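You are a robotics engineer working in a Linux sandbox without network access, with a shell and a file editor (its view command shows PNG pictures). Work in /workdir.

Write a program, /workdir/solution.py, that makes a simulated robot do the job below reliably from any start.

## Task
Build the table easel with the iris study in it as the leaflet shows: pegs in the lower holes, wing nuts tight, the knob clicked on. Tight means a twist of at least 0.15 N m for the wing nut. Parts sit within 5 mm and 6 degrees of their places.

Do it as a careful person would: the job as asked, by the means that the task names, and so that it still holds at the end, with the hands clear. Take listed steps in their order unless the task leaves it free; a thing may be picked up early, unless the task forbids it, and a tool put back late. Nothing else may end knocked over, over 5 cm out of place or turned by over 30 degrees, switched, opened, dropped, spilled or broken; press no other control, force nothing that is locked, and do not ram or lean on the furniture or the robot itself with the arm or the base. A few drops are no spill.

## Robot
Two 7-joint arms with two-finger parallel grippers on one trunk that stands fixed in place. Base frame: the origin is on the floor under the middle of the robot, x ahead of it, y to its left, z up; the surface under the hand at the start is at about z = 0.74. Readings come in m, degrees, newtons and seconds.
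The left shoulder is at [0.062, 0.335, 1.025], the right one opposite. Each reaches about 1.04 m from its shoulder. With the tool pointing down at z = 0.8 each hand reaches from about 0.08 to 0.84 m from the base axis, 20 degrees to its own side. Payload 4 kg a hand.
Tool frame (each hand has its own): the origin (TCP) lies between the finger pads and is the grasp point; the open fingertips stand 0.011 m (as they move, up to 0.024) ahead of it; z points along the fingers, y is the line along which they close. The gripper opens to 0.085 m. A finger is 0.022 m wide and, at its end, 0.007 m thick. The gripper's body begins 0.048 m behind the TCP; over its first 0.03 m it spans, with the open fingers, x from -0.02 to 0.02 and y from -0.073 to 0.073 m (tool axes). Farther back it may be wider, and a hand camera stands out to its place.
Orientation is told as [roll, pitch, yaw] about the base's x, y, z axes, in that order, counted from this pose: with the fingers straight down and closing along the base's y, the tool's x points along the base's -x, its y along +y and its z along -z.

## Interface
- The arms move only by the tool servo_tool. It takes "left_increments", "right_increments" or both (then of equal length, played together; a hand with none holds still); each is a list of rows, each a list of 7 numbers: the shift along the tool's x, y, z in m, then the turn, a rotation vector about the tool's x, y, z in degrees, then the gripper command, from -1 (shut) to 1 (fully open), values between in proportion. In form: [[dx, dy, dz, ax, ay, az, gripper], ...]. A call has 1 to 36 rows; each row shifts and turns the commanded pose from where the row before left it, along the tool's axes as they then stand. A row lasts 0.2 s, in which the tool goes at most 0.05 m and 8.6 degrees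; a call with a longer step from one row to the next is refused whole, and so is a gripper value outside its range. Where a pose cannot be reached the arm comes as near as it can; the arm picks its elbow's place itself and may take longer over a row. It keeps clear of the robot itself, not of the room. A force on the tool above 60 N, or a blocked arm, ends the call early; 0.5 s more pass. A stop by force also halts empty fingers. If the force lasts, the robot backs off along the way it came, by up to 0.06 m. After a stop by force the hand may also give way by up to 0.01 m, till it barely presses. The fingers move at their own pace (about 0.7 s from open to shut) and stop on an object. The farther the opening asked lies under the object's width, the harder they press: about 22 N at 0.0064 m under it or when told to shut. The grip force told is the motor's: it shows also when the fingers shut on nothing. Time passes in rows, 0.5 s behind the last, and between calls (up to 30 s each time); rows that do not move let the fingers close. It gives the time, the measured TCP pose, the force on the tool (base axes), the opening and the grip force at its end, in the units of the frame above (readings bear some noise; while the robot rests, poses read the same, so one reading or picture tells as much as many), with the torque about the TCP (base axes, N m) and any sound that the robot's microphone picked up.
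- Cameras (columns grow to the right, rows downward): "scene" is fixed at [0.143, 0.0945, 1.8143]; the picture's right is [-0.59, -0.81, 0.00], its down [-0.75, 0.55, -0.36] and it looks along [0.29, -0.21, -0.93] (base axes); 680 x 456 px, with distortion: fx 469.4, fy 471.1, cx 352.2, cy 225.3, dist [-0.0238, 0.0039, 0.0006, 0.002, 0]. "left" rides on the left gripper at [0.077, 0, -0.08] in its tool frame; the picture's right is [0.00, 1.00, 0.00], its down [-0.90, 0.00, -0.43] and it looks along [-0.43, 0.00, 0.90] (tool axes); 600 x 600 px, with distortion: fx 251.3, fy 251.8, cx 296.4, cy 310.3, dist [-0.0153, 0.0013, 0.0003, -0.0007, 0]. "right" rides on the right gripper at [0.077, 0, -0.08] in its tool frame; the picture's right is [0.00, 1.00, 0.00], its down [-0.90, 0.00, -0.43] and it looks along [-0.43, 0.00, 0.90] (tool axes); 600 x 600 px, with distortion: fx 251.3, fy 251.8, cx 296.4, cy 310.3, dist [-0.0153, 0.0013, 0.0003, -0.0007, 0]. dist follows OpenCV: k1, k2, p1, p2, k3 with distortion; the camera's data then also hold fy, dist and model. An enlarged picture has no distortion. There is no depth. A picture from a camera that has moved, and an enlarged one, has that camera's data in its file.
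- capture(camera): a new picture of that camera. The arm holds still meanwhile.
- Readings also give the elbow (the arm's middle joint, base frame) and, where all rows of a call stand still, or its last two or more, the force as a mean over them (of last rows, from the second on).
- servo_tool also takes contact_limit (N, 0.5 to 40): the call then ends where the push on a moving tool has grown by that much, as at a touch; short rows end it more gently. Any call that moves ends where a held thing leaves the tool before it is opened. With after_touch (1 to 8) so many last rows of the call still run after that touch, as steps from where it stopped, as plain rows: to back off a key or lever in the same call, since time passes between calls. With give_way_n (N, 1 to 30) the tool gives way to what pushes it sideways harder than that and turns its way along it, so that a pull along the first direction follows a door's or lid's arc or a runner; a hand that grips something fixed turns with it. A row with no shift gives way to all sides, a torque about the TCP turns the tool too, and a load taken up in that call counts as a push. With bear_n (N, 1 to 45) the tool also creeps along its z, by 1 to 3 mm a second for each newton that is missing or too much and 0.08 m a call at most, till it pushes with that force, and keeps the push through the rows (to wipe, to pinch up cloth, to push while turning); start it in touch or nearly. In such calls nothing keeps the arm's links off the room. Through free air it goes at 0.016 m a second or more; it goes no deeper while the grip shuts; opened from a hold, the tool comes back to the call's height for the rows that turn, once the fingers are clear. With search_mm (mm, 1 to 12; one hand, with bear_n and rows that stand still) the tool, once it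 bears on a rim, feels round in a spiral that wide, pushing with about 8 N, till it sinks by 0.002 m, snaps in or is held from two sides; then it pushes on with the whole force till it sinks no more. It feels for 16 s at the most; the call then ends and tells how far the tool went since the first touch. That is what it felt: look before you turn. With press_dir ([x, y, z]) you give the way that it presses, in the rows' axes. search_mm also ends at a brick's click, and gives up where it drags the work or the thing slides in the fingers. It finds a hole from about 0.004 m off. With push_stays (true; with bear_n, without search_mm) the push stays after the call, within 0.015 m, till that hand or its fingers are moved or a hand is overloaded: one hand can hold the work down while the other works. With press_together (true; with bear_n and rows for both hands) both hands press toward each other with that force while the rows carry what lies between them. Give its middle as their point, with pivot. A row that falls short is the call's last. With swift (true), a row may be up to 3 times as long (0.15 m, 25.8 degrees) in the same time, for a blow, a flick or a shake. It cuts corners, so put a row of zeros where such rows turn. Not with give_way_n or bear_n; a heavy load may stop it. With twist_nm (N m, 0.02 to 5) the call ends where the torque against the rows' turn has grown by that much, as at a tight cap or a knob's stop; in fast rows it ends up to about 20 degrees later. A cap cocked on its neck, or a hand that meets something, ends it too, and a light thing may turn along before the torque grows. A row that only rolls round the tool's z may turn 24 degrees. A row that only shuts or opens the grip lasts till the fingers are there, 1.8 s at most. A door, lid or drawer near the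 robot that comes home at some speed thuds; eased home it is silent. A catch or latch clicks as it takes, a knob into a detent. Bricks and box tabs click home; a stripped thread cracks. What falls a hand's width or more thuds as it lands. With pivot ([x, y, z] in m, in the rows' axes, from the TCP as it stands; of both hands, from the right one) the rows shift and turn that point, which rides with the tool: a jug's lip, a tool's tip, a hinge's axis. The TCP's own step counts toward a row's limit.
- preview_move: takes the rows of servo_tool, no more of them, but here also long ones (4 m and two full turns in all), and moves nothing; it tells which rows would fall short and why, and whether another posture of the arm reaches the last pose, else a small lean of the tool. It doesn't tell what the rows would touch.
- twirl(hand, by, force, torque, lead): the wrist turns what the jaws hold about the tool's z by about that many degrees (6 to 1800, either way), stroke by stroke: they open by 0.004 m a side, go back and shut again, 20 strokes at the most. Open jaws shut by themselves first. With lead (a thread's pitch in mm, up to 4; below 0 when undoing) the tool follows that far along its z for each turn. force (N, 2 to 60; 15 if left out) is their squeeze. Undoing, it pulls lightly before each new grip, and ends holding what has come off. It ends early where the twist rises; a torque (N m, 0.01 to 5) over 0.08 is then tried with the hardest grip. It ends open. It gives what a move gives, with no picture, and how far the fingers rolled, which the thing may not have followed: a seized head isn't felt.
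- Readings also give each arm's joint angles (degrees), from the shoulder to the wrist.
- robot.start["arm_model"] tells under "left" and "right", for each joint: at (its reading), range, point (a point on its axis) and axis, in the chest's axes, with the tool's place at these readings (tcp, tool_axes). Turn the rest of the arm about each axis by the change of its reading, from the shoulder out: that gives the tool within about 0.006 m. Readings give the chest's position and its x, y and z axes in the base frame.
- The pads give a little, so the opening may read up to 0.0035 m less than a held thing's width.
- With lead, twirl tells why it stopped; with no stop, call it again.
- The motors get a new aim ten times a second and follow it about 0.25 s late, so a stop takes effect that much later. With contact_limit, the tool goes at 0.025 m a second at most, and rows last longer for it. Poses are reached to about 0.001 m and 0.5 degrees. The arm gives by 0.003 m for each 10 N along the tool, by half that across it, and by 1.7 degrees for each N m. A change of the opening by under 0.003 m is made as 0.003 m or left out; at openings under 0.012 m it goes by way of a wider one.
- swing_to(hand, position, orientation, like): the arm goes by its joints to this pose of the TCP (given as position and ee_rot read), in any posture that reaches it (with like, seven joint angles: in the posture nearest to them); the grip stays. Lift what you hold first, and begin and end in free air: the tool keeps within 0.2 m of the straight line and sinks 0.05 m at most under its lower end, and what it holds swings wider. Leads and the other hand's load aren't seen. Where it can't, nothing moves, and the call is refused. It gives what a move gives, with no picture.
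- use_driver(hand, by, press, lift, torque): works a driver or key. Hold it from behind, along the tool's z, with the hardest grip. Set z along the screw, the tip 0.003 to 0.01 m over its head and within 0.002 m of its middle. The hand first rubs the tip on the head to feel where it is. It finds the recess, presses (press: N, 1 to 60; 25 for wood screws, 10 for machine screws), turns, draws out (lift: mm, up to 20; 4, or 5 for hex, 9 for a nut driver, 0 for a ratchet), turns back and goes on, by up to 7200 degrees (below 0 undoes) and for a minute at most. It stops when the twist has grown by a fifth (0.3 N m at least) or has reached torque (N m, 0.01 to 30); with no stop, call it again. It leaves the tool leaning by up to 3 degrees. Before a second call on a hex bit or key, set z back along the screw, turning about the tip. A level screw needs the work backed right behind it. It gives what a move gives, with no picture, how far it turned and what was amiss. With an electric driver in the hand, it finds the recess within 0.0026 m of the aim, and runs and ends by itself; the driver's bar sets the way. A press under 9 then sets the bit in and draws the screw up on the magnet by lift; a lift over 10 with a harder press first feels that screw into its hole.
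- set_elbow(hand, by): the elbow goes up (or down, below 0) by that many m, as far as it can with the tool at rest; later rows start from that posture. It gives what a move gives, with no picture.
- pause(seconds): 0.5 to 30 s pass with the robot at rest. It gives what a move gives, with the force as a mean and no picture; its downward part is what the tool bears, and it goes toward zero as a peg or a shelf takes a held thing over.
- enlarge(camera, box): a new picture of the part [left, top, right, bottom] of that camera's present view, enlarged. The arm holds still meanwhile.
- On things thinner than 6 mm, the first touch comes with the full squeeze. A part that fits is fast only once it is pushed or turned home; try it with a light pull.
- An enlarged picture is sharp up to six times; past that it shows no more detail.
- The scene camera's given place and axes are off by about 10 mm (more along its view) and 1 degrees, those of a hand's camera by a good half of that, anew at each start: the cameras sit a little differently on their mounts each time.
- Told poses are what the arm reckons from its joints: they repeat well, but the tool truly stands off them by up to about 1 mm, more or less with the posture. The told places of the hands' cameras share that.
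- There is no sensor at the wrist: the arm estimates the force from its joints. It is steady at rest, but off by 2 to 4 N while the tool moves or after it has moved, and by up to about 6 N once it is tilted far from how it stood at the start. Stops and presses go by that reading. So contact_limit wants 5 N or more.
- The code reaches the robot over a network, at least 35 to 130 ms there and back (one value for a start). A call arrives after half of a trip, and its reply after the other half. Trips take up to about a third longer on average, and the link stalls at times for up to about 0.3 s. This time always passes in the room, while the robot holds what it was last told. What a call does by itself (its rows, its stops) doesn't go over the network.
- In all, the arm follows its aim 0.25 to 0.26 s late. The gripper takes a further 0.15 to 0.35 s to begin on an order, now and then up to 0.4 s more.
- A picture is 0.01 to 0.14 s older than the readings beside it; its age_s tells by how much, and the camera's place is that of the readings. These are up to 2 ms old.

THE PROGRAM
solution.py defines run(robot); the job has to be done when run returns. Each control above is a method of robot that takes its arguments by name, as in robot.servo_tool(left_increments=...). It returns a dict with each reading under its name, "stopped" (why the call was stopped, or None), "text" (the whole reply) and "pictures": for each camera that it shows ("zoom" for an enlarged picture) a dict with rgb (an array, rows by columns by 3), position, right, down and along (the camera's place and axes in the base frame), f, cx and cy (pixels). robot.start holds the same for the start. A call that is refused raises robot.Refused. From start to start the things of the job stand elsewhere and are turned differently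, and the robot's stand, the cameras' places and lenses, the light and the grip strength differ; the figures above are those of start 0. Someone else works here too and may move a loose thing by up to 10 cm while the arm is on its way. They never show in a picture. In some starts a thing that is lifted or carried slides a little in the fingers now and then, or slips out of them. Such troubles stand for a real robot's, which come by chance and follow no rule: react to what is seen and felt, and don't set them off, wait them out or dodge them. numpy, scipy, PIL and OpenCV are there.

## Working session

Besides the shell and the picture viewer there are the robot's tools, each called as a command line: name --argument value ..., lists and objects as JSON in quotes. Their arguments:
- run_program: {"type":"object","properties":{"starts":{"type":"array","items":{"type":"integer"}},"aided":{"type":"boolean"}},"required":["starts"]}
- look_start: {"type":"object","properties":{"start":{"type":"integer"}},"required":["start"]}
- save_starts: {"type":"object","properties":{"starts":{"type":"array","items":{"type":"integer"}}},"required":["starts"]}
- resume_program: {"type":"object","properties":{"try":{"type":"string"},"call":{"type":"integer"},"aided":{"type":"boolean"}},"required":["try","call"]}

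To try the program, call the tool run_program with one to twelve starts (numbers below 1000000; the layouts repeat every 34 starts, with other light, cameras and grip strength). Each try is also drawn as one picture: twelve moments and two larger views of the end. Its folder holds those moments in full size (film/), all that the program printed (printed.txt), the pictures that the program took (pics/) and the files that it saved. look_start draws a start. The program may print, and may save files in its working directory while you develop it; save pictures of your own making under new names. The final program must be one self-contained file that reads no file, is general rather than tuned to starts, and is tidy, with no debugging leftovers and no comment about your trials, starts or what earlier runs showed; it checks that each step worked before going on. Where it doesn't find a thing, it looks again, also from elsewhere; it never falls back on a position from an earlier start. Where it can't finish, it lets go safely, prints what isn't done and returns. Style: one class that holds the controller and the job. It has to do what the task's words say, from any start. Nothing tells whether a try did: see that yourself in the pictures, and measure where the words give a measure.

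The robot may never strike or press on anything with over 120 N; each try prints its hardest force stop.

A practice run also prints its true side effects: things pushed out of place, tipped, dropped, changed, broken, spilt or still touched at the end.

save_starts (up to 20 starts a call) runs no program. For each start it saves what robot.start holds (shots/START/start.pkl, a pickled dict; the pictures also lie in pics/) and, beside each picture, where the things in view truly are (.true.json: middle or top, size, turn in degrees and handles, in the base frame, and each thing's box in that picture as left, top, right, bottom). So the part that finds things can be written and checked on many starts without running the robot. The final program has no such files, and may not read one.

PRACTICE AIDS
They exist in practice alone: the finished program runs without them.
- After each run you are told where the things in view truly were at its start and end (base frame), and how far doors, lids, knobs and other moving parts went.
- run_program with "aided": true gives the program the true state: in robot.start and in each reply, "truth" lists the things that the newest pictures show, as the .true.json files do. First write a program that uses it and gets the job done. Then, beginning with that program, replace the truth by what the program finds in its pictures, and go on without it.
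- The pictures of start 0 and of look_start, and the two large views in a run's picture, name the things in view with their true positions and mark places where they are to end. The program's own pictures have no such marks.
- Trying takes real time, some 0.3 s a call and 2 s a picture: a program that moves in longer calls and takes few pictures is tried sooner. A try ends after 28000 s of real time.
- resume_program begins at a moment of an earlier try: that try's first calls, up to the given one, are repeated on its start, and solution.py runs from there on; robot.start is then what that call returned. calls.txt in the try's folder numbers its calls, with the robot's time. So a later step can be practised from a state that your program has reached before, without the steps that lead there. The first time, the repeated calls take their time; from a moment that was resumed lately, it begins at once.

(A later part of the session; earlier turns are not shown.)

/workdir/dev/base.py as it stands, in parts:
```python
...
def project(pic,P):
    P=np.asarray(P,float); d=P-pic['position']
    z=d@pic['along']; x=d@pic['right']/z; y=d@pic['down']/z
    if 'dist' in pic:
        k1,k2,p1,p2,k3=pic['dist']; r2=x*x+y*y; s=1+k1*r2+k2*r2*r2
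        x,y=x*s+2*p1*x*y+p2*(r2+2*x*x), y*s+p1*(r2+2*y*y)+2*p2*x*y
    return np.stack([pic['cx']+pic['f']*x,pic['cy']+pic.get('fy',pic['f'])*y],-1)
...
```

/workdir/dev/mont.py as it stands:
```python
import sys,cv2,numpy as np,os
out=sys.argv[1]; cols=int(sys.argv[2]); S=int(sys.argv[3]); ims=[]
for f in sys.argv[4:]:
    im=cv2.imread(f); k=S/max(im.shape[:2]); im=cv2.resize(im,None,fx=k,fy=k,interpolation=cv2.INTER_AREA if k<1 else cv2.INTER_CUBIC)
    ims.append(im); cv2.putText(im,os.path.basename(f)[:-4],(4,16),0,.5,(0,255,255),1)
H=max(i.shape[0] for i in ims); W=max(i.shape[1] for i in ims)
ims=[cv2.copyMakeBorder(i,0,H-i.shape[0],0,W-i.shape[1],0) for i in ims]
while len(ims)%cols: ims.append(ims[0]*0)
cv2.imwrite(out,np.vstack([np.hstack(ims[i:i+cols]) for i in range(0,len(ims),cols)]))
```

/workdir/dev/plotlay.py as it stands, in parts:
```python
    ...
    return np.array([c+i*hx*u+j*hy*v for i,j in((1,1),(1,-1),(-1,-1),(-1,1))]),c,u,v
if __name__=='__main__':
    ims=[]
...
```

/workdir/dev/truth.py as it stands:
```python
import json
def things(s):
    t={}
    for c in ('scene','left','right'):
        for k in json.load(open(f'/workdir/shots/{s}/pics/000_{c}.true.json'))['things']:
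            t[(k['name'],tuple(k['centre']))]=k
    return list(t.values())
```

```bash
cd /workdir; D=$(ls -d runs/*start0 | tail -1); cat $D/printed.txt; ls $D
```

```text
start 0.0 [0.4559, -0.2969, 1.0729] [-0.1, -0.1, -0.1] [-44.6, 33.0, -83.7, 86.4, 32.9, 89.6, 141.8] [0.0, 0.0, 0.0] 0.0852 None
zero 1.3 [0.4558, -0.297, 1.0729] [-0.1, -0.1, -0.1] [-44.6, 33.0, -83.6, 86.4, 32.9, 89.6, 141.8] [0.1, 0.2, -0.1] 0.0852 None
zero 2.1 [0.4558, -0.297, 1.0729] [-0.1, -0.1, -0.1] [-44.6, 33.0, -83.7, 86.4, 32.9, 89.6, 141.8] [-0.2, 0.0, -0.1] 0.0852 None
zero 2.9 [0.4558, -0.297, 1.0729] [-0.1, -0.1, -0.1] [-44.6, 33.0, -83.7, 86.4, 32.9, 89.6, 141.8] [0.0, 0.1, 0.2] 0.0852 None
x.2 3.8 [0.4558, -0.297, 1.0729] [-0.1, -0.1, -0.1] [-44.6, 33.0, -83.7, 86.4, 32.9, 89.6, 141.8] [-0.1, 0.0, 0.0] 0.0852 None
x.2 4.6 [0.4558, -0.297, 1.0729] [-0.1, -0.1, -0.1] [-44.6, 33.0, -83.7, 86.4, 32.9, 89.6, 141.8] [0.0, 0.0, -0.1] 0.0852 None
x.2 5.4 [0.4558, -0.297, 1.0729] [-0.1, -0.1, -0.1] [-44.6, 33.0, -83.7, 86.4, 32.9, 89.6, 141.8] [0.0, -0.1, 0.1] 0.0852 None
x.2 6.2 [0.4551, -0.2964, 1.073] [-0.1, -0.1, -0.1] [-44.6, 32.9, -83.7, 86.5, 32.8, 89.5, 141.7] [-0.1, 0.5, 0.6] 0.0852 None
x.2 7.1 [0.4549, -0.2963, 1.0732] [-0.1, -0.1, -0.1] [-44.7, 32.9, -83.7, 86.5, 32.8, 89.5, 141.7] [0.3, 0.4, 0.2] 0.0852 None
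x.2 7.9 [0.4544, -0.297, 1.073] [-0.1, -0.1, -0.1] [-44.9, 32.8, -83.8, 86.6, 32.8, 89.5, 141.8] [-0.3, -0.1, 0.6] 0.0852 None
r.1 8.7 [0.4544, -0.297, 1.073] [-0.1, -0.1, -0.1] [-44.9, 32.8, -83.8, 86.6, 32.8, 89.5, 141.8] [-0.6, 0.0, 0.6] 0.0852 None
r.1 9.6 [0.4544, -0.297, 1.073] [-0.1, -0.1, -0.1] [-44.9, 32.8, -83.8, 86.6, 32.8, 89.5, 141.8] [-0.1, -0.1, 0.8] 0.0852 None
r.1 10.4 [0.4544, -0.297, 1.073] [-0.1, -0.1, -0.1] [-44.9, 32.8, -83.8, 86.6, 32.8, 89.5, 141.8] [-0.3, 0.0, 0.6] 0.0852 None
r.1 11.2 [0.4544, -0.297, 1.073] [-0.1, -0.1, -0.1] [-44.9, 32.8, -83.8, 86.6, 32.8, 89.5, 141.8] [-0.3, -0.1, 0.6] 0.0852 None
z120 12.4 [0.4543, -0.2973, 0.9527] [-0.3, 0.1, -0.1] [-42.1, 39.2, -76.5, 102.1, 40.4, 72.5, 134.7] [-0.1, -1.5, 1.2] 0.0852 None
zero 13.3 [0.4545, -0.2974, 0.9532] [-0.2, -0.1, -0.1] [-42.3, 39.1, -76.7, 102.1, 40.4, 72.3, 134.7] [-0.4, -1.3, 0.6] 0.0852 None
zero 14.1 [0.4545, -0.2974, 0.9532] [-0.2, -0.1, -0.1] [-42.3, 39.1, -76.6, 102.1, 40.4, 72.3, 134.7] [-0.4, -1.3, 0.3] 0.0852 None
zero 15.0 [0.4545, -0.2974, 0.9532] [-0.2, -0.1, -0.1] [-42.3, 39.2, -76.6, 102.1, 40.4, 72.3, 134.7] [-0.5, -1.4, 0.5] 0.0852 None
pause 17.6 [0.4545, -0.2974, 0.9532] [-0.2, -0.1, -0.1] [-42.3, 39.2, -76.6, 102.1, 40.4, 72.3, 134.7] [-0.5, -1.0, 0.6] 0.0852 None
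{'stopped': None, 'text': 'right hand would fall short: row 1 (row 1: joint 4, 7 at its end (1 is at the shoulder); short by 0.199 m and 0.0 degrees; no clear posture reaches the last pose from here)', 'right hand would fall short': 'row 1 (row 1: joint 4, 7 at its end (1 is at the shoulder); short by 0.199 m and 0.0 degrees; no clear posture reaches the last pose from here)', 'pictures': {}}
{'stopped': None, 'text': 'every row is in reach', 'every row is in reach': '', 'pictures': {}}
{'stopped': None, 'text': 'every row is in reach', 'every row is in reach': '', 'pictures': {}}
time: 31.1
left_position: [0.45, 0.089, 1.0514]
left_ee_rot: [-0.1, 0.1, 0.2]
left_force: [0.2, 0.3, -1.0]
left_wrist_torque: [-0.03, 0.1, 0.04]
left_opening: 0.0852
left_gripper_force: 0.0
left_joint angles: [16.6, 22.6, -22.6, 79.0, 8.5, 80.1, 140.8]
left_elbow: [0.215, 0.29, 1.4139]
right_position: [0.4502, -0.1004, 1.0002]
right_ee_rot: [-0.1, 0.2, 90.1]
right_force: [-1.1, 0.0, -0.4]
right_wrist_torque: [-0.01, 0.01, 0.16]
right_opening: 0.0852
right_gripper_force: 0.1
right_joint angles: [45.5, 22.3, 21.8, 88.4, -8.4, 70.9, -112.4]
right_elbow: [0.177, -0.2191, 1.413]
chest position: [0.0003, 0.0, 1.0248]
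chest axes: [[1.0, 0.0, 0.0], [0.0, 1.0, 0.0], [0.0, 0.0, 1.0]]
swing 31.1 [0.4502, -0.1004, 1.0002] [-0.1, 0.2, 90.1] [45.5, 22.3, 21.8, 88.4, -8.4, 70.9, -112.4] [-1.1, 0.0, -0.4] 0.0852 None
zero 31.9 [0.4502, -0.1004, 1.0001] [-0.1, 0.2, 90.1] [45.5, 22.3, 21.8, 88.4, -8.4, 70.9, -112.4] [-1.0, -0.3, -0.5] 0.0852 None
zero 32.8 [0.4502, -0.1004, 1.0001] [-0.1, 0.2, 90.1] [45.5, 22.3, 21.8, 88.4, -8.4, 70.9, -112.4] [-0.9, -0.2, -0.6] 0.0852 None
z30 34.0 [0.4501, -0.1002, 0.9701] [-0.1, 0.2, 90.1] [45.2, 23.9, 21.4, 91.9, -9.1, 65.9, -111.7] [-1.7, 0.1, 0.6] 0.0852 None
z-30 35.2 [0.4496, -0.1003, 1.0006] [-0.2, 0.2, 90.1] [45.5, 22.2, 21.7, 88.5, -8.3, 70.9, -112.5] [-0.9, -1.1, -1.1] 0.0852 None
real 30.615018367767334
swing 39.5 [0.45, -0.1501, 1.0005] [0.1, 0.1, -0.1] [73.4, 50.8, 100.0, 93.8, -50.0, 95.4, -154.2] [0.1, -2.5, 1.8] 0.0852 None
swing 49.9 [0.4305, 0.0714, 1.1308] [-0.3, -73.4, -89.8] [-10.5, 18.8, -5.7, 111.9, -72.6, 82.0, -50.0] [-0.5, -0.4, -2.9] 0.0852 None
swing 50.7 [0.45, -0.1502, 1.0004] [0.1, 0.1, -0.1] [73.4, 50.7, 99.9, 93.8, -50.0, 95.4, -154.2] [-0.9, -1.2, 0.5] 0.0852 None
g 51.5 [0.45, -0.1502, 1.0004] [0.1, 0.1, -0.1] [73.4, 50.7, 99.9, 93.8, -50.0, 95.4, -154.2] [-0.7, -1.1, 0.5] 0.0852 None
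swing 55.6 [0.4502, -0.1507, 0.9997] [-0.1, -0.1, 90.0] [54.6, 21.7, 42.5, 93.5, -15.4, 70.7, -99.0] [-0.2, -1.2, -1.0] 0.0852 None
g 56.4 [0.4501, -0.1506, 1.0] [-0.1, -0.1, 89.9] [54.7, 21.6, 42.5, 93.5, -15.4, 70.7, -99.1] [0.0, -1.3, -1.1] 0.0852 None
g 58.3 [0.4501, -0.1506, 0.9999] [-0.1, -0.1, 89.9] [54.7, 21.6, 42.5, 93.5, -15.4, 70.7, -99.1] [-0.1, -1.1, -1.0] 0.0428 None
g 60.0 [0.4501, -0.1506, 0.9999] [-0.1, -0.1, 89.9] [54.7, 21.6, 42.5, 93.5, -15.4, 70.7, -99.1] [0.1, -1.0, -1.1] 0.0188 None
g 61.6 [0.4501, -0.1506, 0.9999] [-0.1, -0.1, 89.9] [54.7, 21.6, 42.5, 93.5, -15.4, 70.7, -99.1] [0.1, -1.1, -0.9] 0.0 None
swing 66.4 [0.4501, -0.1508, 1.0002] [0.1, 0.0, 179.9] [11.6, 20.1, -18.0, 91.7, 6.6, 69.3, -31.0] [0.7, -1.1, -1.0] 0.0 None
g 68.2 [0.4506, -0.1502, 1.0002] [0.1, 0.0, 179.9] [11.7, 20.2, -18.0, 91.6, 6.6, 69.3, -31.1] [-0.7, -1.2, -1.6] 0.0852 None
real 79.91522550582886
calls.txt
film
film.png
g_0_1.png
g_180_1.png
g_90_-0.55.png
g_90_-1.png
g_90_0.png
g_90_1.png
grip.pkl
pics
printed.txt
solution.py
```

```bash
cd /workdir; D=runs/008_start0; python3 dev/mont.py pics/m1.png 3 520 $D/g_0_1.png $D/g_180_1.png $D/g_90_1.png $D/g_90_0.png $D/g_90_-0.55.png $D/g_90_-1.png
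```

```text
(no output)
```

View /workdir/pics/m1.png

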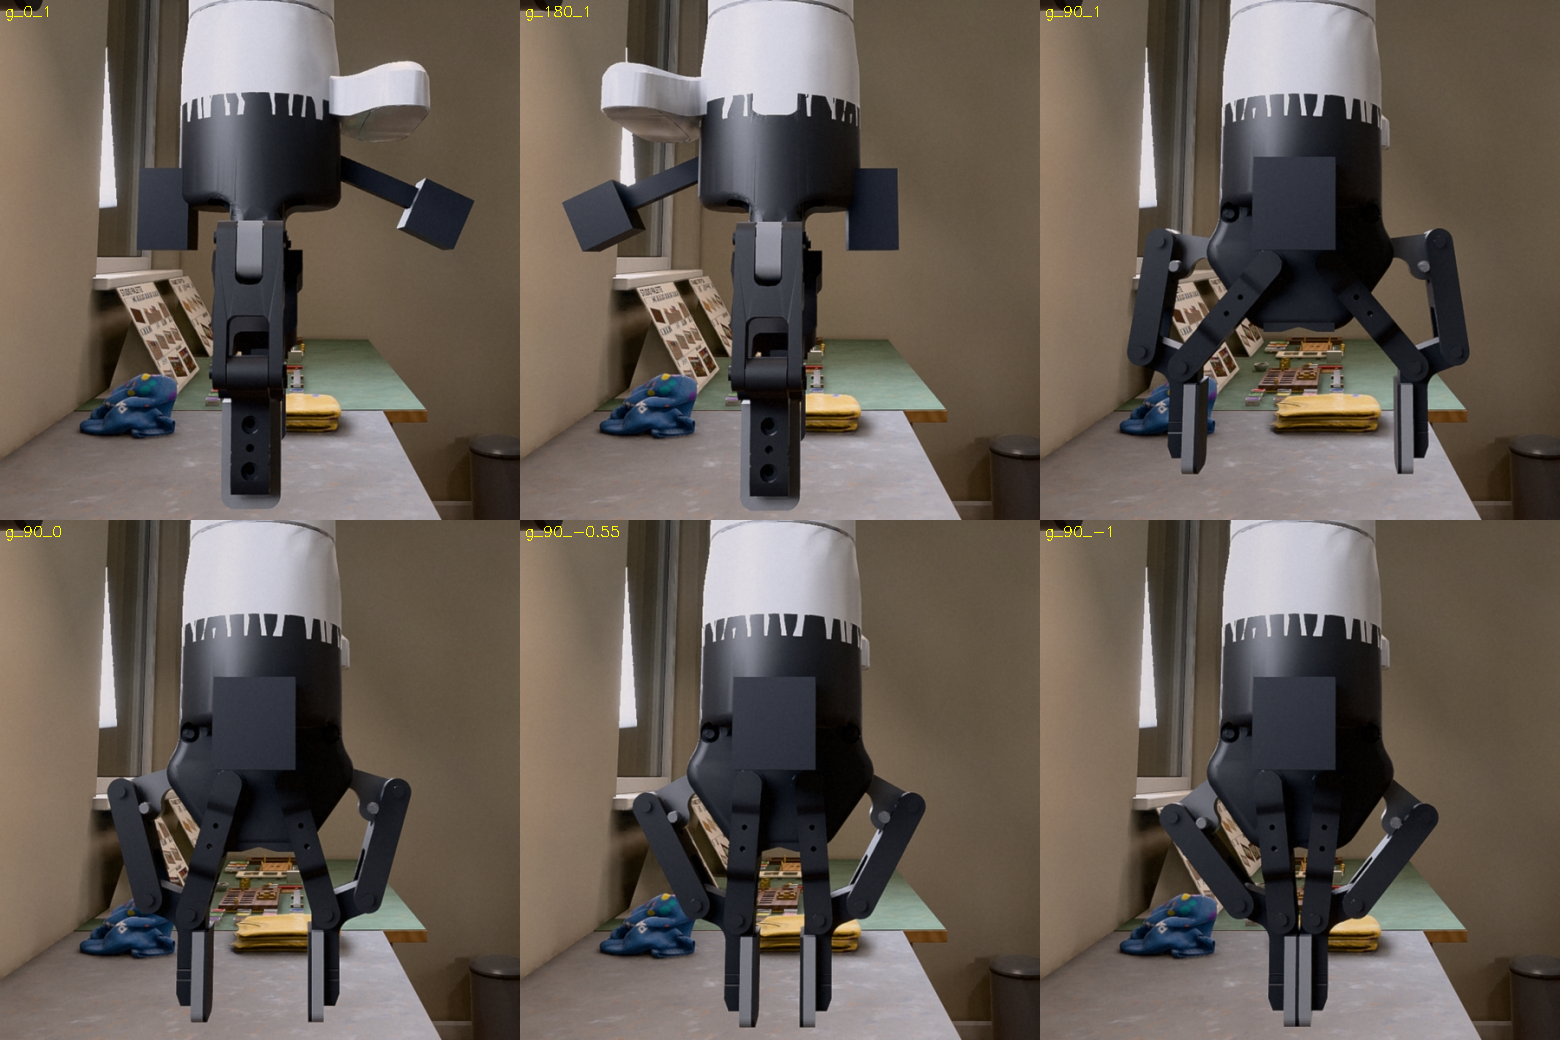

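```bash
cd /workdir; python3 - <<'E'
import sys; sys.path.insert(0,'dev')
from base import *
out=pickle.load(open('runs/008_start0/grip.pkl','rb'))
ims=[]
for yaw,g,pic,z,own,(p,R),op in out:
    if (yaw,g) not in ((0,1),(90,1),(90,-.55)): continue
    a,zz=np.meshgrid(np.arange(-.11,.11,.0004),np.arange(-.2,.04,.0004))
    L=np.stack([a,0*a,zz] if yaw!=90 else [0*a,a,zz],-1)
    uv=project(z,p+L@R.T).astype(np.float32)
    im=cv2.remap(z['rgb'][:,:,::-1],uv[...,0],uv[...,1],cv2.INTER_LINEAR)
    im=(255*(im/255.)**.6).astype(np.uint8)
    for v in range(-100,101,20):
        x=int((v+110)/.4); cv2.line(im,(x,0),(x,600),(0,255,0),1); cv2.putText(im,str(v),(x+1,12),0,.35,(0,0,255))
    for v in range(-180,41,20):
        y=int((v+200)/.4); cv2.line(im,(0,y),(600,y),(0,255,0),1); cv2.putText(im,str(v),(1,y-2),0,.35,(0,0,255))
    ims.append(im)
cv2.imwrite('pics/m1.png',np.hstack(ims))
E
```

```text
(no output)
```

View /workdir/pics/m1.png

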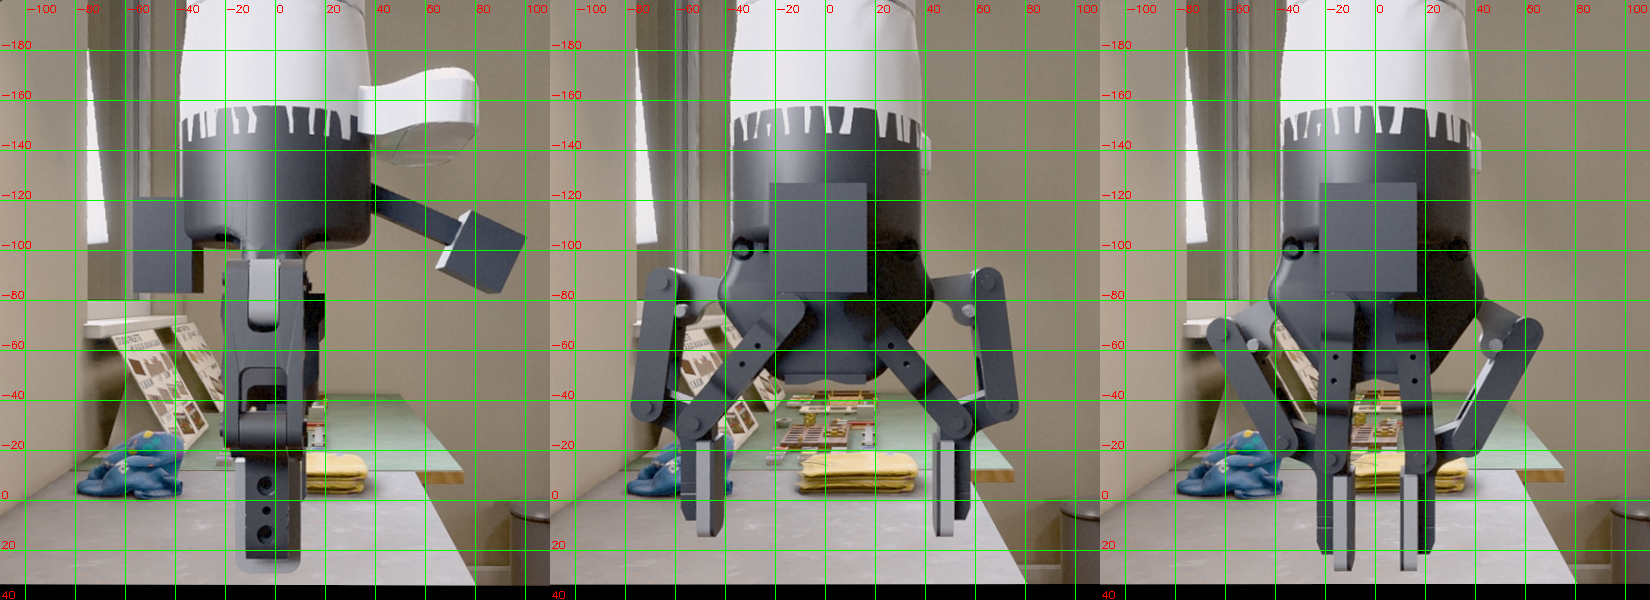

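```bash
cd /workdir
python3 - <<'E'
import sys; sys.path.insert(0,'dev')
from base import *
out=pickle.load(open('runs/007_start0/parts.pkl','rb'))
for tag,k,pic,z,(p,R) in out[:4]:
    print(tag,{a:b for a,b in pic.items() if a!='rgb'},'\n',{a:b for a,b in z.items() if a!='rgb'},z['rgb'].shape)
    uv=project(pic,k['centre']); print(uv, project(z,k['centre']))
o={t[0]:t for t in out}
a=o['clamp12a'][3]['rgb'][:,:,::-1]
b=o['clamp12b'][3]['rgb'][:,:,::-1]
c=o['sole1a'][3]['rgb'][:,:,::-1]
ims=[a[70:150,470:550],a[220:300,330:410],b[150:270,400:520],c[235:315,30:110]]
cv2.imwrite('pics/m1.png',np.hstack([cv2.resize(i,(400,400),interpolation=cv2.INTER_NEAREST) for i in ims]))
E
```

```text
sole1a {'position': array([ 0.4846, -0.1241,  0.9737]), 'right': array([ 0.0053,  1.    , -0.0052]), 'down': array([ 0.9774, -0.0041,  0.2111]), 'along': array([ 0.2111, -0.0062, -0.9774]), 'f': 251.3, 'cx': 296.4, 'cy': 310.3, 'fy': 251.8, 'dist': array([-0.0153,  0.0013,  0.0003, -0.0007,  0.    ]), 'model': 'radial', 'age_s': 0.045} 
 {'position': array([ 0.4846, -0.1242,  0.9738]), 'right': array([ 0.0052,  1.    , -0.005 ]), 'down': array([ 0.9774, -0.004 ,  0.2112]), 'along': array([ 0.2112, -0.006 , -0.9774]), 'f': 500.3, 'cx': 299.0, 'cy': 409.4, 'age_s': 0.019} (600, 600, 3)
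[296.67778674 256.44941368] [299.70086108 302.25587465]
sole1b {'position': array([ 0.3184, -0.126 ,  0.9542]), 'right': array([-2.2e-03,  1.0e+00,  9.0e-04]), 'down': array([6.154e-01, 7.000e-04, 7.882e-01]), 'along': array([ 0.7882,  0.0023, -0.6154]), 'f': 251.3, 'cx': 296.4, 'cy': 310.3, 'fy': 251.8, 'dist': array([-0.0153,  0.0013,  0.0003, -0.0007,  0.    ]), 'model': 'radial', 'age_s': 0.028} 
 {'position': array([ 0.3184, -0.126 ,  0.9542]), 'right': array([-2.3e-03,  1.0e+00,  8.0e-04]), 'down': array([0.6155, 0.0008, 0.7881]), 'along': array([ 0.7881,  0.0023, -0.6155]), 'f': 591.4, 'cx': 297.9, 'cy': 430.8, 'age_s': 0.035} (600, 600, 3)
[296.83888882 255.66938636] [298.96107846 302.45909134]
peg4a {'position': array([ 0.2852, -0.0814,  0.8958]), 'right': array([ 0.001 ,  1.    , -0.0021]), 'down': array([ 9.783e-01, -5.000e-04,  2.077e-01]), 'along': array([ 0.2077, -0.0023, -0.9783]), 'f': 251.3, 'cx': 296.4, 'cy': 310.3, 'fy': 251.8, 'dist': array([-0.0153,  0.0013,  0.0003, -0.0007,  0.    ]), 'model': 'radial', 'age_s': 0.034} 
 {'position': array([ 0.2853, -0.0815,  0.8959]), 'right': array([ 0.0012,  1.    , -0.0015]), 'down': array([ 0.9781, -0.001 ,  0.2084]), 'along': array([ 0.2084, -0.0018, -0.9781]), 'f': 1503.0, 'cx': 289.9, 'cy': 613.2, 'age_s': 0.041} (600, 600, 3)
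[297.62146039 258.29753506] [297.36623119 300.33368498]
peg4b {'position': array([ 0.1436, -0.0813,  0.915 ]), 'right': array([-1.1e-03,  1.0e+00, -6.0e-04]), 'down': array([0.615 , 0.0011, 0.7885]), 'along': array([ 7.885e-01,  5.000e-04, -6.150e-01]), 'f': 251.3, 'cx': 296.4, 'cy': 310.3, 'fy': 251.8, 'dist': array([-0.0153,  0.0013,  0.0003, -0.0007,  0.    ]), 'model': 'radial', 'age_s': 0.038} 
 {'position': array([ 0.1436, -0.0814,  0.915 ]), 'right': array([-1.3e-03,  1.0e+00, -5.0e-04]), 'down': array([0.6151, 0.0011, 0.7884]), 'along': array([ 7.884e-01,  7.000e-04, -6.152e-01]), 'f': 1503.0, 'cx': 296.1, 'cy': 613.2, 'age_s': 0.045} (600, 600, 3)
[296.67673511 257.91603761] [298.18335215 300.4983784 ]
```

View /workdir/pics/m1.png

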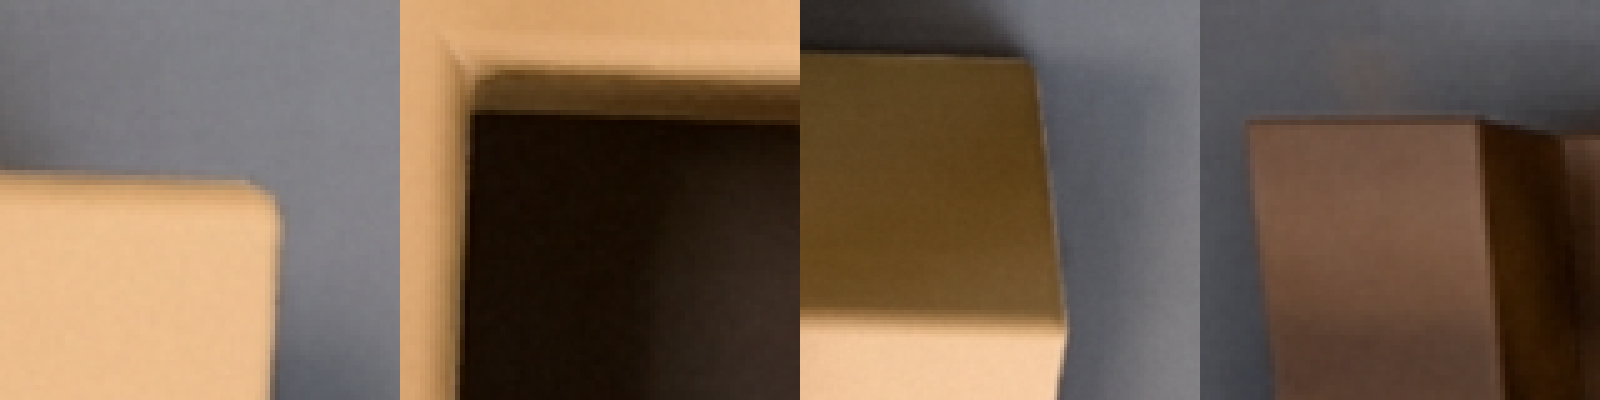

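```bash
cd /workdir; mkdir -p src; cat > src/a_geom.py <<'E'
"""Builds the table easel with the iris study in it, step by step as the leaflet shows.

Every part is known by its shape. The shapes are fitted to the pictures to tell where the
parts lie, how they sit in the fingers and where they have to go. Poses are 4 x 4 matrices,
lengths are in metres (in the drawings of the parts in millimetres), angles in degrees.
"""
import itertools
from types import SimpleNamespace as Record

import cv2
import numpy as np
from scipy import ndimage
from scipy.spatial.transform import Rotation

MM = 0.001
UP = np.array([0.0, 0.0, 1.0])


# ---------------------------------------------------------------- poses

def unit(v):
    v = np.asarray(v, float)
    return v / np.maximum(np.linalg.norm(v, axis=-1, keepdims=True), 1e-12)


def frame(rotation=None, position=(0, 0, 0)):
    pose = np.eye(4)
    if rotation is not None:
        pose[:3, :3] = rotation
    pose[:3, 3] = position
    return pose


def shift(x=0.0, y=0.0, z=0.0):
    return frame(None, (x, y, z))


def turn(axis, angle):
    axis = np.eye(3)['xyz'.index(axis)] if isinstance(axis, str) else unit(axis)
    return frame(cv2.Rodrigues(axis * np.radians(angle))[0])


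def nudge(six):
    """The pose of a small shift and a rotation vector (radians)."""
    return frame(cv2.Rodrigues(np.asarray(six[3:], float))[0], six[:3])


def inverse(pose):
    return frame(pose[:3, :3].T, -pose[:3, :3].T @ pose[:3, 3])


def apply(pose, points):
    return np.asarray(points, float) @ pose[:3, :3].T + pose[:3, 3]


def rotation_vector(rotation):
    return Rotation.from_matrix(rotation).as_rotvec()


def apart(a, b):
    """Distance and angle between two poses."""
    return (float(np.linalg.norm(a[:3, 3] - b[:3, 3])),
            float(np.degrees(np.linalg.norm(rotation_vector(a[:3, :3].T @ b[:3, :3])))))


def between(a, b, share):
    spin = rotation_vector(a[:3, :3].T @ b[:3, :3]) * share
    return frame(a[:3, :3] @ cv2.Rodrigues(spin)[0], a[:3, 3] + share * (b[:3, 3] - a[:3, 3]))


def moved(pose, offset):
    return frame(pose[:3, :3], pose[:3, 3] + offset)


def about(point, motion):
    """The motion, carried out about a point."""
    return shift(*point) @ motion @ shift(*(-np.asarray(point)))


def heading(v):
    return float(np.degrees(np.arctan2(v[1], v[0])))


FINGERS_DOWN = np.diag([-1.0, 1.0, -1.0])


def pose_from_reading(position, angles):
    return frame(Rotation.from_euler('xyz', angles, degrees=True).as_matrix() @ FINGERS_DOWN, position)


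def angles_of(pose):
    m = pose[:3, :3] @ FINGERS_DOWN
    pitch = np.arctan2(-m[2, 0], np.hypot(m[0, 0], m[1, 0]))
    if np.hypot(m[0, 0], m[1, 0]) < 1e-6:
        return np.degrees([0.0, pitch, np.arctan2(-m[0, 1], m[1, 1])]).tolist()
    return np.degrees([np.arctan2(m[2, 1], m[2, 2]), pitch, np.arctan2(m[1, 0], m[0, 0])]).tolist()


# ---------------------------------------------------------------- shapes

def block(x, y, z):
    """A box by its extents in mm; a single number is a width about the middle."""
    return np.array([(-e / 2, e / 2) if np.isscalar(e) else e for e in (x, y, z)], float) * MM


def carve(blocks, cuts):
    """The solid boxes and the edges (start, end, two face normals, convex) of blocks less cuts."""
    grid = [np.unique(np.round([b[a] for b in (*blocks, *cuts)], 9)) for a in range(3)]
    middles = np.stack(np.meshgrid(*[(g[1:] + g[:-1]) / 2 for g in grid], indexing='ij'), -1)
    filled = np.zeros(middles.shape[:3], bool)
    for group, value in ((blocks, True), (cuts, False)):
        for b in group:
            filled[((middles > b[:, 0]) & (middles < b[:, 1])).all(-1)] = value
    edges = []
    for a in range(3):
        b, c = (a + 1) % 3, (a + 2) % 3
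        cells = np.pad(filled.transpose(a, b, c), ((0, 0), (1, 1), (1, 1)))
        for j, k in itertools.product(range(len(grid[b])), range(len(grid[c]))):
            at = 0
            for quad, run in itertools.groupby(tuple(q.ravel()) for q in cells[:, j:j + 2, k:k + 2]):
                length = len(list(run))
                if sum(quad) % 2:
                    convex = sum(quad) == 1
                    odd = np.array(divmod(quad.index(convex), 2)) * 2 - 1
                    ends = np.zeros((2, 3))
                    ends[:, a], ends[:, b], ends[:, c] = grid[a][[at, at + length]], grid[b][j], grid[c][k]
                    sign = -1 if convex else 1
                    edges.append((*ends, sign * odd[0] * np.eye(3)[b], sign * odd[1] * np.eye(3)[c], convex))
                at += length
    solids, left = [], filled.copy()
    while left.any():
        low = np.argwhere(left)[0]
        high = low + 1
        for a, grow in itertools.product((2, 1, 0), (1, -1)):
            while True:
                trial = np.array([low, high])
                trial[int(grow > 0), a] += grow
                if trial.min() < 0 or trial[1, a] > filled.shape[a] or not filled[tuple(map(slice, *trial))].all():
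                    break
                low, high = trial
        left[tuple(map(slice, low, high))] = False
        solids.append([(grid[a][low[a]], grid[a][high[a]]) for a in range(3)])
    return [np.array(s) for s in solids], edges


def ring(centre, axis, radius, cap, hole=False, convex=True, sides=32):
    """The edges of a circle (mm) about an axis; cap tells which way its flat face looks."""
    e = np.roll(np.eye(3), -axis, 0)
    angles = np.arange(2 * sides + 1) * np.pi / sides
    out = np.cos(angles)[:, None] * e[1] + np.sin(angles)[:, None] * e[2]
    points = (np.array(centre) + out * radius / np.cos(np.pi / sides)) * MM
    return [(points[i], points[i + 2], cap * e[0], out[i + 1] * (-1 if hole else 1), convex)
            for i in range(0, 2 * sides, 2)]


def plate(outline, thickness):
    """The edges of a counter-clockwise outline in the x-z plane (mm) that is so thick along y."""
    edges = []
    for (x0, z0), (x1, z1) in zip(outline, outline[1:]):
        out = unit([z1 - z0, 0, x0 - x1])
        for side in (-1, 1):
            y = side * thickness / 2
            edges.append((np.array([x0, y, z0]) * MM, np.array([x1, y, z1]) * MM, np.array([0, side, 0]), out, True))
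    return edges


def shape(blocks=(), cuts=(), rods=(), lines=(), extra=(), fillet=0.0):
    """A shape of carved blocks, upright rods (x, y, from z, to z, radius), more edges and more boxes."""
    solids, edges = carve(blocks, cuts) if blocks else ([], [])
    radii = [fillet * MM * e[4] for e in edges] + [0.0] * len(lines)
    edges = edges + list(lines)
    rods = np.array(rods, float).reshape(-1, 5) * MM
    around = [np.array([(x - r, x + r), (y - r, y + r), (z0, z1)]) for x, y, z0, z1, r in rods]
    inside = [b.mean(1, keepdims=True) + (b - b.mean(1, keepdims=True)) * [[0.72], [0.72], [1]] for b in around]
    hull = np.array([*blocks, *around, *extra])
    start, end, first, second, convex = (np.array([e[i] for e in edges]) for i in range(5))
    bounds = np.stack([hull[:, :, 0].min(0), hull[:, :, 1].max(0)], 1)
    return Record(start=start, end=end, first=first.astype(float), second=second.astype(float), convex=convex,
                  radius=np.array(radii), rods=rods, solids=np.array(solids + inside), hull=hull,
                  bounds=bounds, middle=bounds.mean(1))


def corners(box):
    return np.array(list(itertools.product(*box)))
E
cat > src/c_vision.py <<'E'


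# ---------------------------------------------------------------- pictures

def make_view(picture, camera):
    """A picture without distortion, with its camera's told pose."""
    image = picture['rgb']
    f, centre = float(picture['f']), np.array([picture['cx'], picture['cy']], float)
    if picture.get('dist') is not None:
        lens = np.array([[f, 0, centre[0]], [0, picture.get('fy', f), centre[1]], [0, 0, 1]])
        ideal = np.array([[f, 0, centre[0]], [0, f, centre[1]], [0, 0, 1]])
        image = cv2.undistort(image, lens, np.asarray(picture['dist'], float), None, ideal)
    axes = np.stack([picture['right'], picture['down'], picture['along']], 1)
    told = frame(Rotation.from_matrix(axes).as_matrix(), picture['position'])
    return Record(camera=camera, image=image, f=f, centre=centre, told=told, pose=told,
                  size=np.array(image.shape[1::-1]), blockers=[])


def pixels(view, seen):
    """Pixels of points that are given in the camera's frame."""
    return view.centre + view.f * seen[..., :2] / np.maximum(seen[..., 2:], 1e-3)


def project(view, points):
    return pixels(view, apply(inverse(view.pose), points))


def on_plane(view, uv, height):
    uv = np.asarray(uv, float)
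    rays = np.concatenate([(uv - view.centre) / view.f, np.ones(uv.shape[:-1] + (1,))], -1) @ view.pose[:3, :3].T
    return view.pose[:3, 3] + rays * ((height - view.pose[2, 3]) / np.minimum(rays[..., 2:], -1e-6))


def hidden(points, eye, boxes, slack):
    """Whether any of the boxes, made smaller by slack, lies between each point and the eye."""
    if not len(boxes) or not len(points):
        return np.zeros(len(points), bool)
    way = eye - points
    way = np.where(np.abs(way) < 1e-9, 1e-9, way)[:, None]
    a = (boxes[:, :, 0] + slack - points[:, None]) / way
    b = (boxes[:, :, 1] - slack - points[:, None]) / way
    enter, leave = np.minimum(a, b).max(2), np.maximum(a, b).min(2)
    return ((enter < leave) & (leave > 0) & (enter < 1)).any(1)


def edge_table(form, eye):
    """The shape's edges and the outlines of its rods as seen from the eye, fillets allowed for."""
    start, end, first, second = form.start, form.end, form.first, form.second
    sight = unit(eye - (start + end) / 2)
    a, b = (first * sight).sum(1), (second * sight).sum(1)
    facing = np.where(form.convex, np.maximum(a, b) > 0.03, np.minimum(a, b) > 0.03)
    outline = form.convex & (np.minimum(a, b) <= 0)
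    out = unit(np.cross(end - start, sight))
    out *= np.sign((out * (first + second)).sum(1))[:, None]
    offset = form.radius[:, None] * (np.where(outline[:, None], out, unit(first + second)) - first - second)
    start, end = start + offset, end + offset
    for x, y, z0, z1, radius in form.rods:
        to = (eye - (x, y, 0)) * (1, 1, 0)
        near = min(radius / max(np.linalg.norm(to), 1e-6), 1.0)
        for side in (-1, 1):
            normal = near * unit(to) + side * np.sqrt(1 - near ** 2) * np.cross(UP, unit(to))
            start = np.vstack([start, (x, y, z0) + radius * normal])
            end = np.vstack([end, (x, y, z1) + radius * normal])
            facing, outline, out = np.append(facing, near < 0.5), np.append(outline, True), np.vstack([out, normal])
    return start, end, facing, outline, out


def edge_samples(view, form, pose, others=(), gap=7.0):
    """Points on the edges of a shape that the view shows; others are (boxes, pose, slack) in the way."""
    to_camera = inverse(view.pose) @ pose
    eye = inverse(to_camera)[:3, 3]
    start, end, facing, outline, out = edge_table(form, eye)
    depth = np.maximum(np.minimum(apply(to_camera, start)[:, 2], apply(to_camera, end)[:, 2]), 0.05)
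    across = np.linalg.norm(np.cross(end - start, unit(eye - (start + end) / 2)), axis=1)
    spread = np.cumsum(np.minimum(view.f * across / depth / gap, 150) * facing)
    count = np.diff(np.floor(spread + 0.5), prepend=0).astype(int)
    edge = np.repeat(np.arange(len(start)), count)
    share = (np.arange(len(edge)) - np.repeat(np.cumsum(count) - count, count) + 0.5) / np.maximum(count[edge], 1)
    points = start[edge] + share[:, None] * (end - start)[edge]
    seen = apply(to_camera, points)
    uv = pixels(view, seen)
    keep = (seen[:, 2] > 0.02) & (uv > 4).all(1) & (uv < view.size - 5).all(1)
    keep[keep] = ~hidden(points[keep] + 0.0015 * unit(eye - points[keep]), eye, form.solids,
                         0.0001 + 0.4 * form.radius.max())
    for boxes, place, slack in (*others, *view.blockers):
        into = inverse(place) @ pose
        keep[keep] = ~hidden(apply(into, points[keep]), apply(into, eye), boxes, slack)
    edge, points, uv = edge[keep], points[keep], uv[keep]
    along = unit(pixels(view, apply(to_camera, points + 1e-4 * unit(end - start)[edge])) - uv)
    normal = along[:, ::-1] * (1, -1)
    normal *= np.where(((pixels(view, apply(to_camera, points + 1e-4 * out[edge])) - uv) * normal).sum(1) < 0,
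                       -1, 1)[:, None]
    return Record(points=points, uv=uv, normal=normal, edge=edge, share=share[keep], outline=outline[edge])


def slopes(view):
    """The picture's gradients along its columns and rows, with the dark tones stretched."""
    if not hasattr(view, 'slopes'):
        image = cv2.GaussianBlur(view.image.astype(np.float32), (0, 0), 0.7)
        image = 255 * ((image + 12) / 267) ** 0.75
        view.slopes = [cv2.Scharr(image, cv2.CV_32F, *d, scale=1 / 32) for d in ((1, 0), (0, 1))]
    return view.slopes


def edge_profiles(view, samples, reach):
    """How strong an edge the picture shows at each step across each sample."""
    steps = np.arange(-reach - 1, reach + 2)
    along = samples.normal[:, ::-1] * (-1, 1)
    total = np.zeros((2, len(along), len(steps), 3), np.float32)
    for side in (-1.5, 0, 1.5):
        at = ((samples.uv + side * along)[:, None] + steps[:, None] * samples.normal[:, None]).astype(np.float32)
        for k, slope in enumerate(slopes(view)):
            total[k] += cv2.remap(slope, at[..., 0], at[..., 1], cv2.INTER_LINEAR) / 3
    across, lengthwise = (np.linalg.norm(total[0] * d[:, None, :1] + total[1] * d[:, None, 1:], axis=2)
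                          for d in (samples.normal, along))
    return steps, across, lengthwise


def edge_matches(view, samples, reach, keep=3):
    """For each sample the offsets and strengths of the best picture edges within reach pixels."""
    steps, across, lengthwise = edge_profiles(view, samples, reach)
    before, here, after = across[:, :-2], across[:, 1:-1], across[:, 2:]
    peak = (here > before) & (here >= after) & (here > 2.5) & (here > 2 * lengthwise[:, 1:-1])
    offset = steps[1:-1] + 0.5 * (before - after) / np.minimum(before - 2 * here + after, -1e-6) * peak
    strength = peak * here / (here + 8)
    best = np.argsort(-strength * np.exp(-0.5 * (offset / reach) ** 2), 1)[:, :keep]
    return np.take_along_axis(offset, best, 1), np.take_along_axis(strength, best, 1)


def fit(arrange, spread, reaches, others=lambda key, view: ()):
    """Fits numbers with the given spreads, so that the shapes' edges lie on the pictures' edges.

    arrange(numbers) lists (key, view, camera pose, shape, pose). reaches are the search widths,
    in pixels, of the rounds. The result holds the numbers, their uncertainty and, for each
    listed sight, the number of samples and the share of them that found an edge.
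    """
    spread = np.asarray(spread, float)
    numbers, information, support = np.zeros(len(spread)), np.eye(len(spread)), []

    def in_camera(x):
        return [inverse(camera) @ pose for _, _, camera, _, pose in arrange(x * spread)]

    for reach in reaches:
        sights, now = arrange(numbers * spread), in_camera(numbers)
        probes = [in_camera(numbers + 1e-3 * e) for e in np.eye(len(spread))]
        rows, offsets, strengths, weights, owners = [], [], [], [], []
        for i, (key, view, camera, form, pose) in enumerate(sights):
            view.pose = camera
            samples = edge_samples(view, form, pose, others(key, view))
            if len(samples.uv) < 6:
                continue
            row = np.zeros((len(samples.uv), len(spread)))
            for k, probe in enumerate(probes):
                if np.abs(probe[i] - now[i]).max() > 1e-13:
                    row[:, k] = ((pixels(view, apply(probe[i], samples.points)) - samples.uv)
                                 * samples.normal).sum(1) / 1e-3
            offset, strength = edge_matches(view, samples, int(np.ceil(reach)))
            rows.append(row)
            offsets.append(offset)
            strengths.append(strength)
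            weights.append(1 / (1 + np.bincount(samples.edge)[samples.edge] / 8))
            owners.append(np.full(len(row), i))
        if not rows:
            support = [(0, 0.0)] * len(sights)
            break
        rows, offsets, strengths, weights, owners = map(np.concatenate, (rows, offsets, strengths, weights, owners))
        step = np.zeros(len(spread))
        for width in np.maximum(reach * np.array([0.6, 0.45, 0.35, 0.25, 0.2, 0.2]), 0.7):
            miss = offsets - (rows @ step)[:, None]
            belief = strengths / (1 + (miss / width) ** 2) ** 2
            pick = belief.argmax(1)[:, None]
            weight = weights * np.take_along_axis(belief, pick, 1)[:, 0] / width ** 2
            information = rows.T @ (rows * weight[:, None]) + np.eye(len(spread))
            step = np.linalg.solve(information, rows.T @ (weight * np.take_along_axis(offsets, pick, 1)[:, 0]) - numbers)
        numbers = numbers + step
        found = ((np.abs(offsets - (rows @ step)[:, None]) < 1.5) & (strengths > 0)).any(1)
        support = [(int((owners == i).sum()), float(found[owners == i].mean()) if (owners == i).any() else 0.0)
                   for i in range(len(sights))]
    cover = np.linalg.inv(information) * np.outer(spread, spread)
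    count = sum(n for n, _ in support)
    return Record(numbers=numbers * spread, cover=cover, error=np.sqrt(np.diag(cover)), support=support, count=count,
                  share=sum(n * s for n, s in support) / max(count, 1))
E
cat > dev/shapes_p.py <<'E'
# parametric shapes for measuring
def hole(c,axis,r,cap): return ring(c,axis,r,cap,hole=True)
PAR={
'sole':(dict(L=210,W=50,H=28,nx=70,nw=30.6,nf=12,mx=24.8,my=10.8,mf=12,myo=0),
  lambda p:shape([block(p.L,p.W,(0,p.H))],[block((s*p.nx-p.nw/2,s*p.nx+p.nw/2),60,(p.nf,40)) for s in(-1,1)]+[block(p.mx,(p.myo-p.my/2,p.myo+p.my/2),(p.mf,40))])),
'foot':(dict(W=30,L=160,h=22,H=52,b=76,nw=50.8,nh=12,m=18.8,mf=16,dy=-62,dr=4,dh=36,fil=.6),
  lambda p:shape([block(p.W,p.L,(0,p.h)),block(p.W,p.b,(0,p.H))],[block(40,p.nw,(-1,p.nh)),block(p.m,p.m,(p.mf,60))],[(0,p.dy,p.h,p.dh-1,p.dr)],ring((0,p.dy,p.dh),2,p.dr-.7,1)+ring((0,p.dy,p.h),2,p.dr,1,convex=False),fillet=p.fil)),
'upright':(dict(W=18,D=18,L=180,h1=66,h2=94,r=4.3,sr=3,sl=21,fil=.6),
  lambda p:shape([block(p.W,p.D,(0,p.L))],[],[(0,0,p.L,p.L+p.sl,p.sr)],[e for z in(p.h1,p.h2) for s in(-1,1) for e in hole((0,s*p.D/2,z),1,p.r,s)]+ring((0,0,p.L+p.sl),2,p.sr-1,1),fillet=p.fil)),
'ledge':(dict(L=190,y0=-42,y1=16,H=16,ux=70,u=19.6,mx=25.6,my=11.6,gl=108,g0=-30,g1=-16,gf=6,fil=.3),
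  lambda p:shape([block(p.L,(p.y0,p.y1),(0,p.H))],[block((s*p.ux-p.u/2,s*p.ux+p.u/2),p.u,60) for s in(-1,1)]+[block(p.mx,p.my,60),block(p.gl,(p.g0,p.g1),(p.gf,30))],fillet=p.fil)),
'rail':(dict(L=176,W=29,H=12,ux=70,r=3.8,mx=25.6,my=11.6,myo=0,hy=0,fil=.3),
  lambda p:shape([block(p.L,p.W,(0,p.H))],[block(p.mx,(p.myo-p.my/2,p.myo+p.my/2),60)],[],[e for s in(-1,1) for z,c in((0,-1),(p.H,1)) for e in hole((s*p.ux,p.hy,z),2,p.r,c)],fillet=p.fil)),
'trough':(dict(L=176,W=34,H=16,ux=70,r=4.6,gl=116,gw=24,gf=4,fil=.3),
  lambda p:shape([block(p.L,p.W,(0,p.H))],[block(p.gl,p.gw,(p.gf,30))],[],[e for s in(-1,1) for z,c in((0,-1),(p.H,1)) for e in hole((s*p.ux,0,z),2,p.r,c)],fillet=p.fil)),
'mast':(dict(W=24,D=10,L=250,pr=2.5,pl=7,fil=.6),
  lambda p:shape([block(p.W,p.D,(0,p.L))],[],[(0,0,p.L,p.L+p.pl,p.pr)],ring((0,0,p.L+p.pl),2,p.pr-.5,1),fillet=p.fil)),
'clamp':(dict(W=52,y0=-36,y1=11,H=18,mx=25.4,my=11.4,g0=-31,g1=-16,gh=5,fil=.7),
  lambda p:shape([block(p.W,(p.y0,p.y1),(0,p.H))],[block(p.mx,p.my,60),block(60,(p.g0,p.g1),(-1,p.gh))],fillet=p.fil)),
'study':(dict(W=100,D=12,H=147,fil=.3),lambda p:shape([block(p.W,p.D,(0,p.H))],fillet=p.fil)),
'peg':(dict(R=7,r=4,hl=21,sl=16,c=1),
  lambda p:shape([],[],[(0,0,0,p.hl-p.c,p.R),(0,0,-p.sl+p.c,0,p.r)],ring((0,0,0),2,p.R,-1)+ring((0,0,p.hl),2,p.R-p.c,1)+ring((0,0,-p.sl),2,p.r-p.c,-1))),
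'knob':(dict(R=11,H=16,c=2),
  lambda p:shape([],[],[(0,0,0,p.H-p.c,p.R)],ring((0,0,0),2,p.R,-1)+ring((0,0,p.H-p.c),2,p.R,1))),
'nut':(dict(R=6.3,H=9.5,t=2.4,z0=2,x1=12,z1=4.5,x2=17,z2=13.5,x3=16,z3=18,x4=11,z4=18,z5=9.5),
  lambda p:shape([],[],[(0,0,0,p.H,p.R)],ring((0,0,0),2,p.R,-1)+ring((0,0,p.H),2,p.R,1)+[e for s in(1,-1) for e in plate([(s*x,z) for x,z in [(p.R,p.z0),(p.x1,p.z1),(p.x2,p.z2),(p.x3,p.z3),(p.x4,p.z4),(p.R-.3,p.z5)]][::s],p.t)],[block(34,2.4,(2,18))])),
}
E
cat > dev/measure.py <<'E'
import sys,pickle
for f in ('src/a_geom.py','src/c_vision.py','dev/shapes_p.py'): exec(open('/workdir/'+f).read())
from scipy.optimize import least_squares
out=pickle.load(open('/workdir/runs/007_start0/parts.pkl','rb'))
things={}
views=[]
for tag,k,pic,z,_ in out:
    things[tag[:-1]]=k
    hand='left' if (k['centre'][1]>.02 or 'iris' in k['name']) else 'right'
    v=make_view(z,hand); v.tag=tag; views.append(v)
forms={n:f(Record(**d)) for n,(d,f) in PAR.items()}
def kind(t): return t.rstrip('0123456789')
def truth_pose(n,k,form):
    R=turn('z',k['yaw'])
    if k['tilt']:
        R=R@(turn('y',-90) if n=='mast' else turn('x',90 if n in('nut',) else 90))
    T=R.copy(); T[:3,3]=np.array(k['centre'])-R[:3,:3]@form.middle
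    return T
def draw(v,items,S=1):
    im=v.image[:,:,::-1].copy()
    if S!=1: im=cv2.resize(im,None,fx=S,fy=S,interpolation=cv2.INTER_CUBIC)
    for form,T,oth in items:
        s=edge_samples(v,form,T,oth,gap=4)
        for u in s.uv: cv2.circle(im,tuple(np.round(((u+.5)*S-.5)*16).astype(int)),12,(0,255,0),-1,cv2.LINE_AA,4)
    return im
if __name__=='__main__':
    poses={t:truth_pose(kind(t),k,forms[kind(t)]) for t,k in things.items()}
    ims=[cv2.resize(draw(v,[(forms[kind(t)],T,()) for t,T in poses.items() if t==v.tag[:-1]]),(300,300),interpolation=cv2.INTER_AREA) for v in views if v.tag[-1]=='a']
    cv2.imwrite('/workdir/pics/m1.png',np.vstack([np.hstack(ims[i:i+4]) for i in range(0,16,4)]))
E
python3 dev/measure.py
```

```text
(no output)
```

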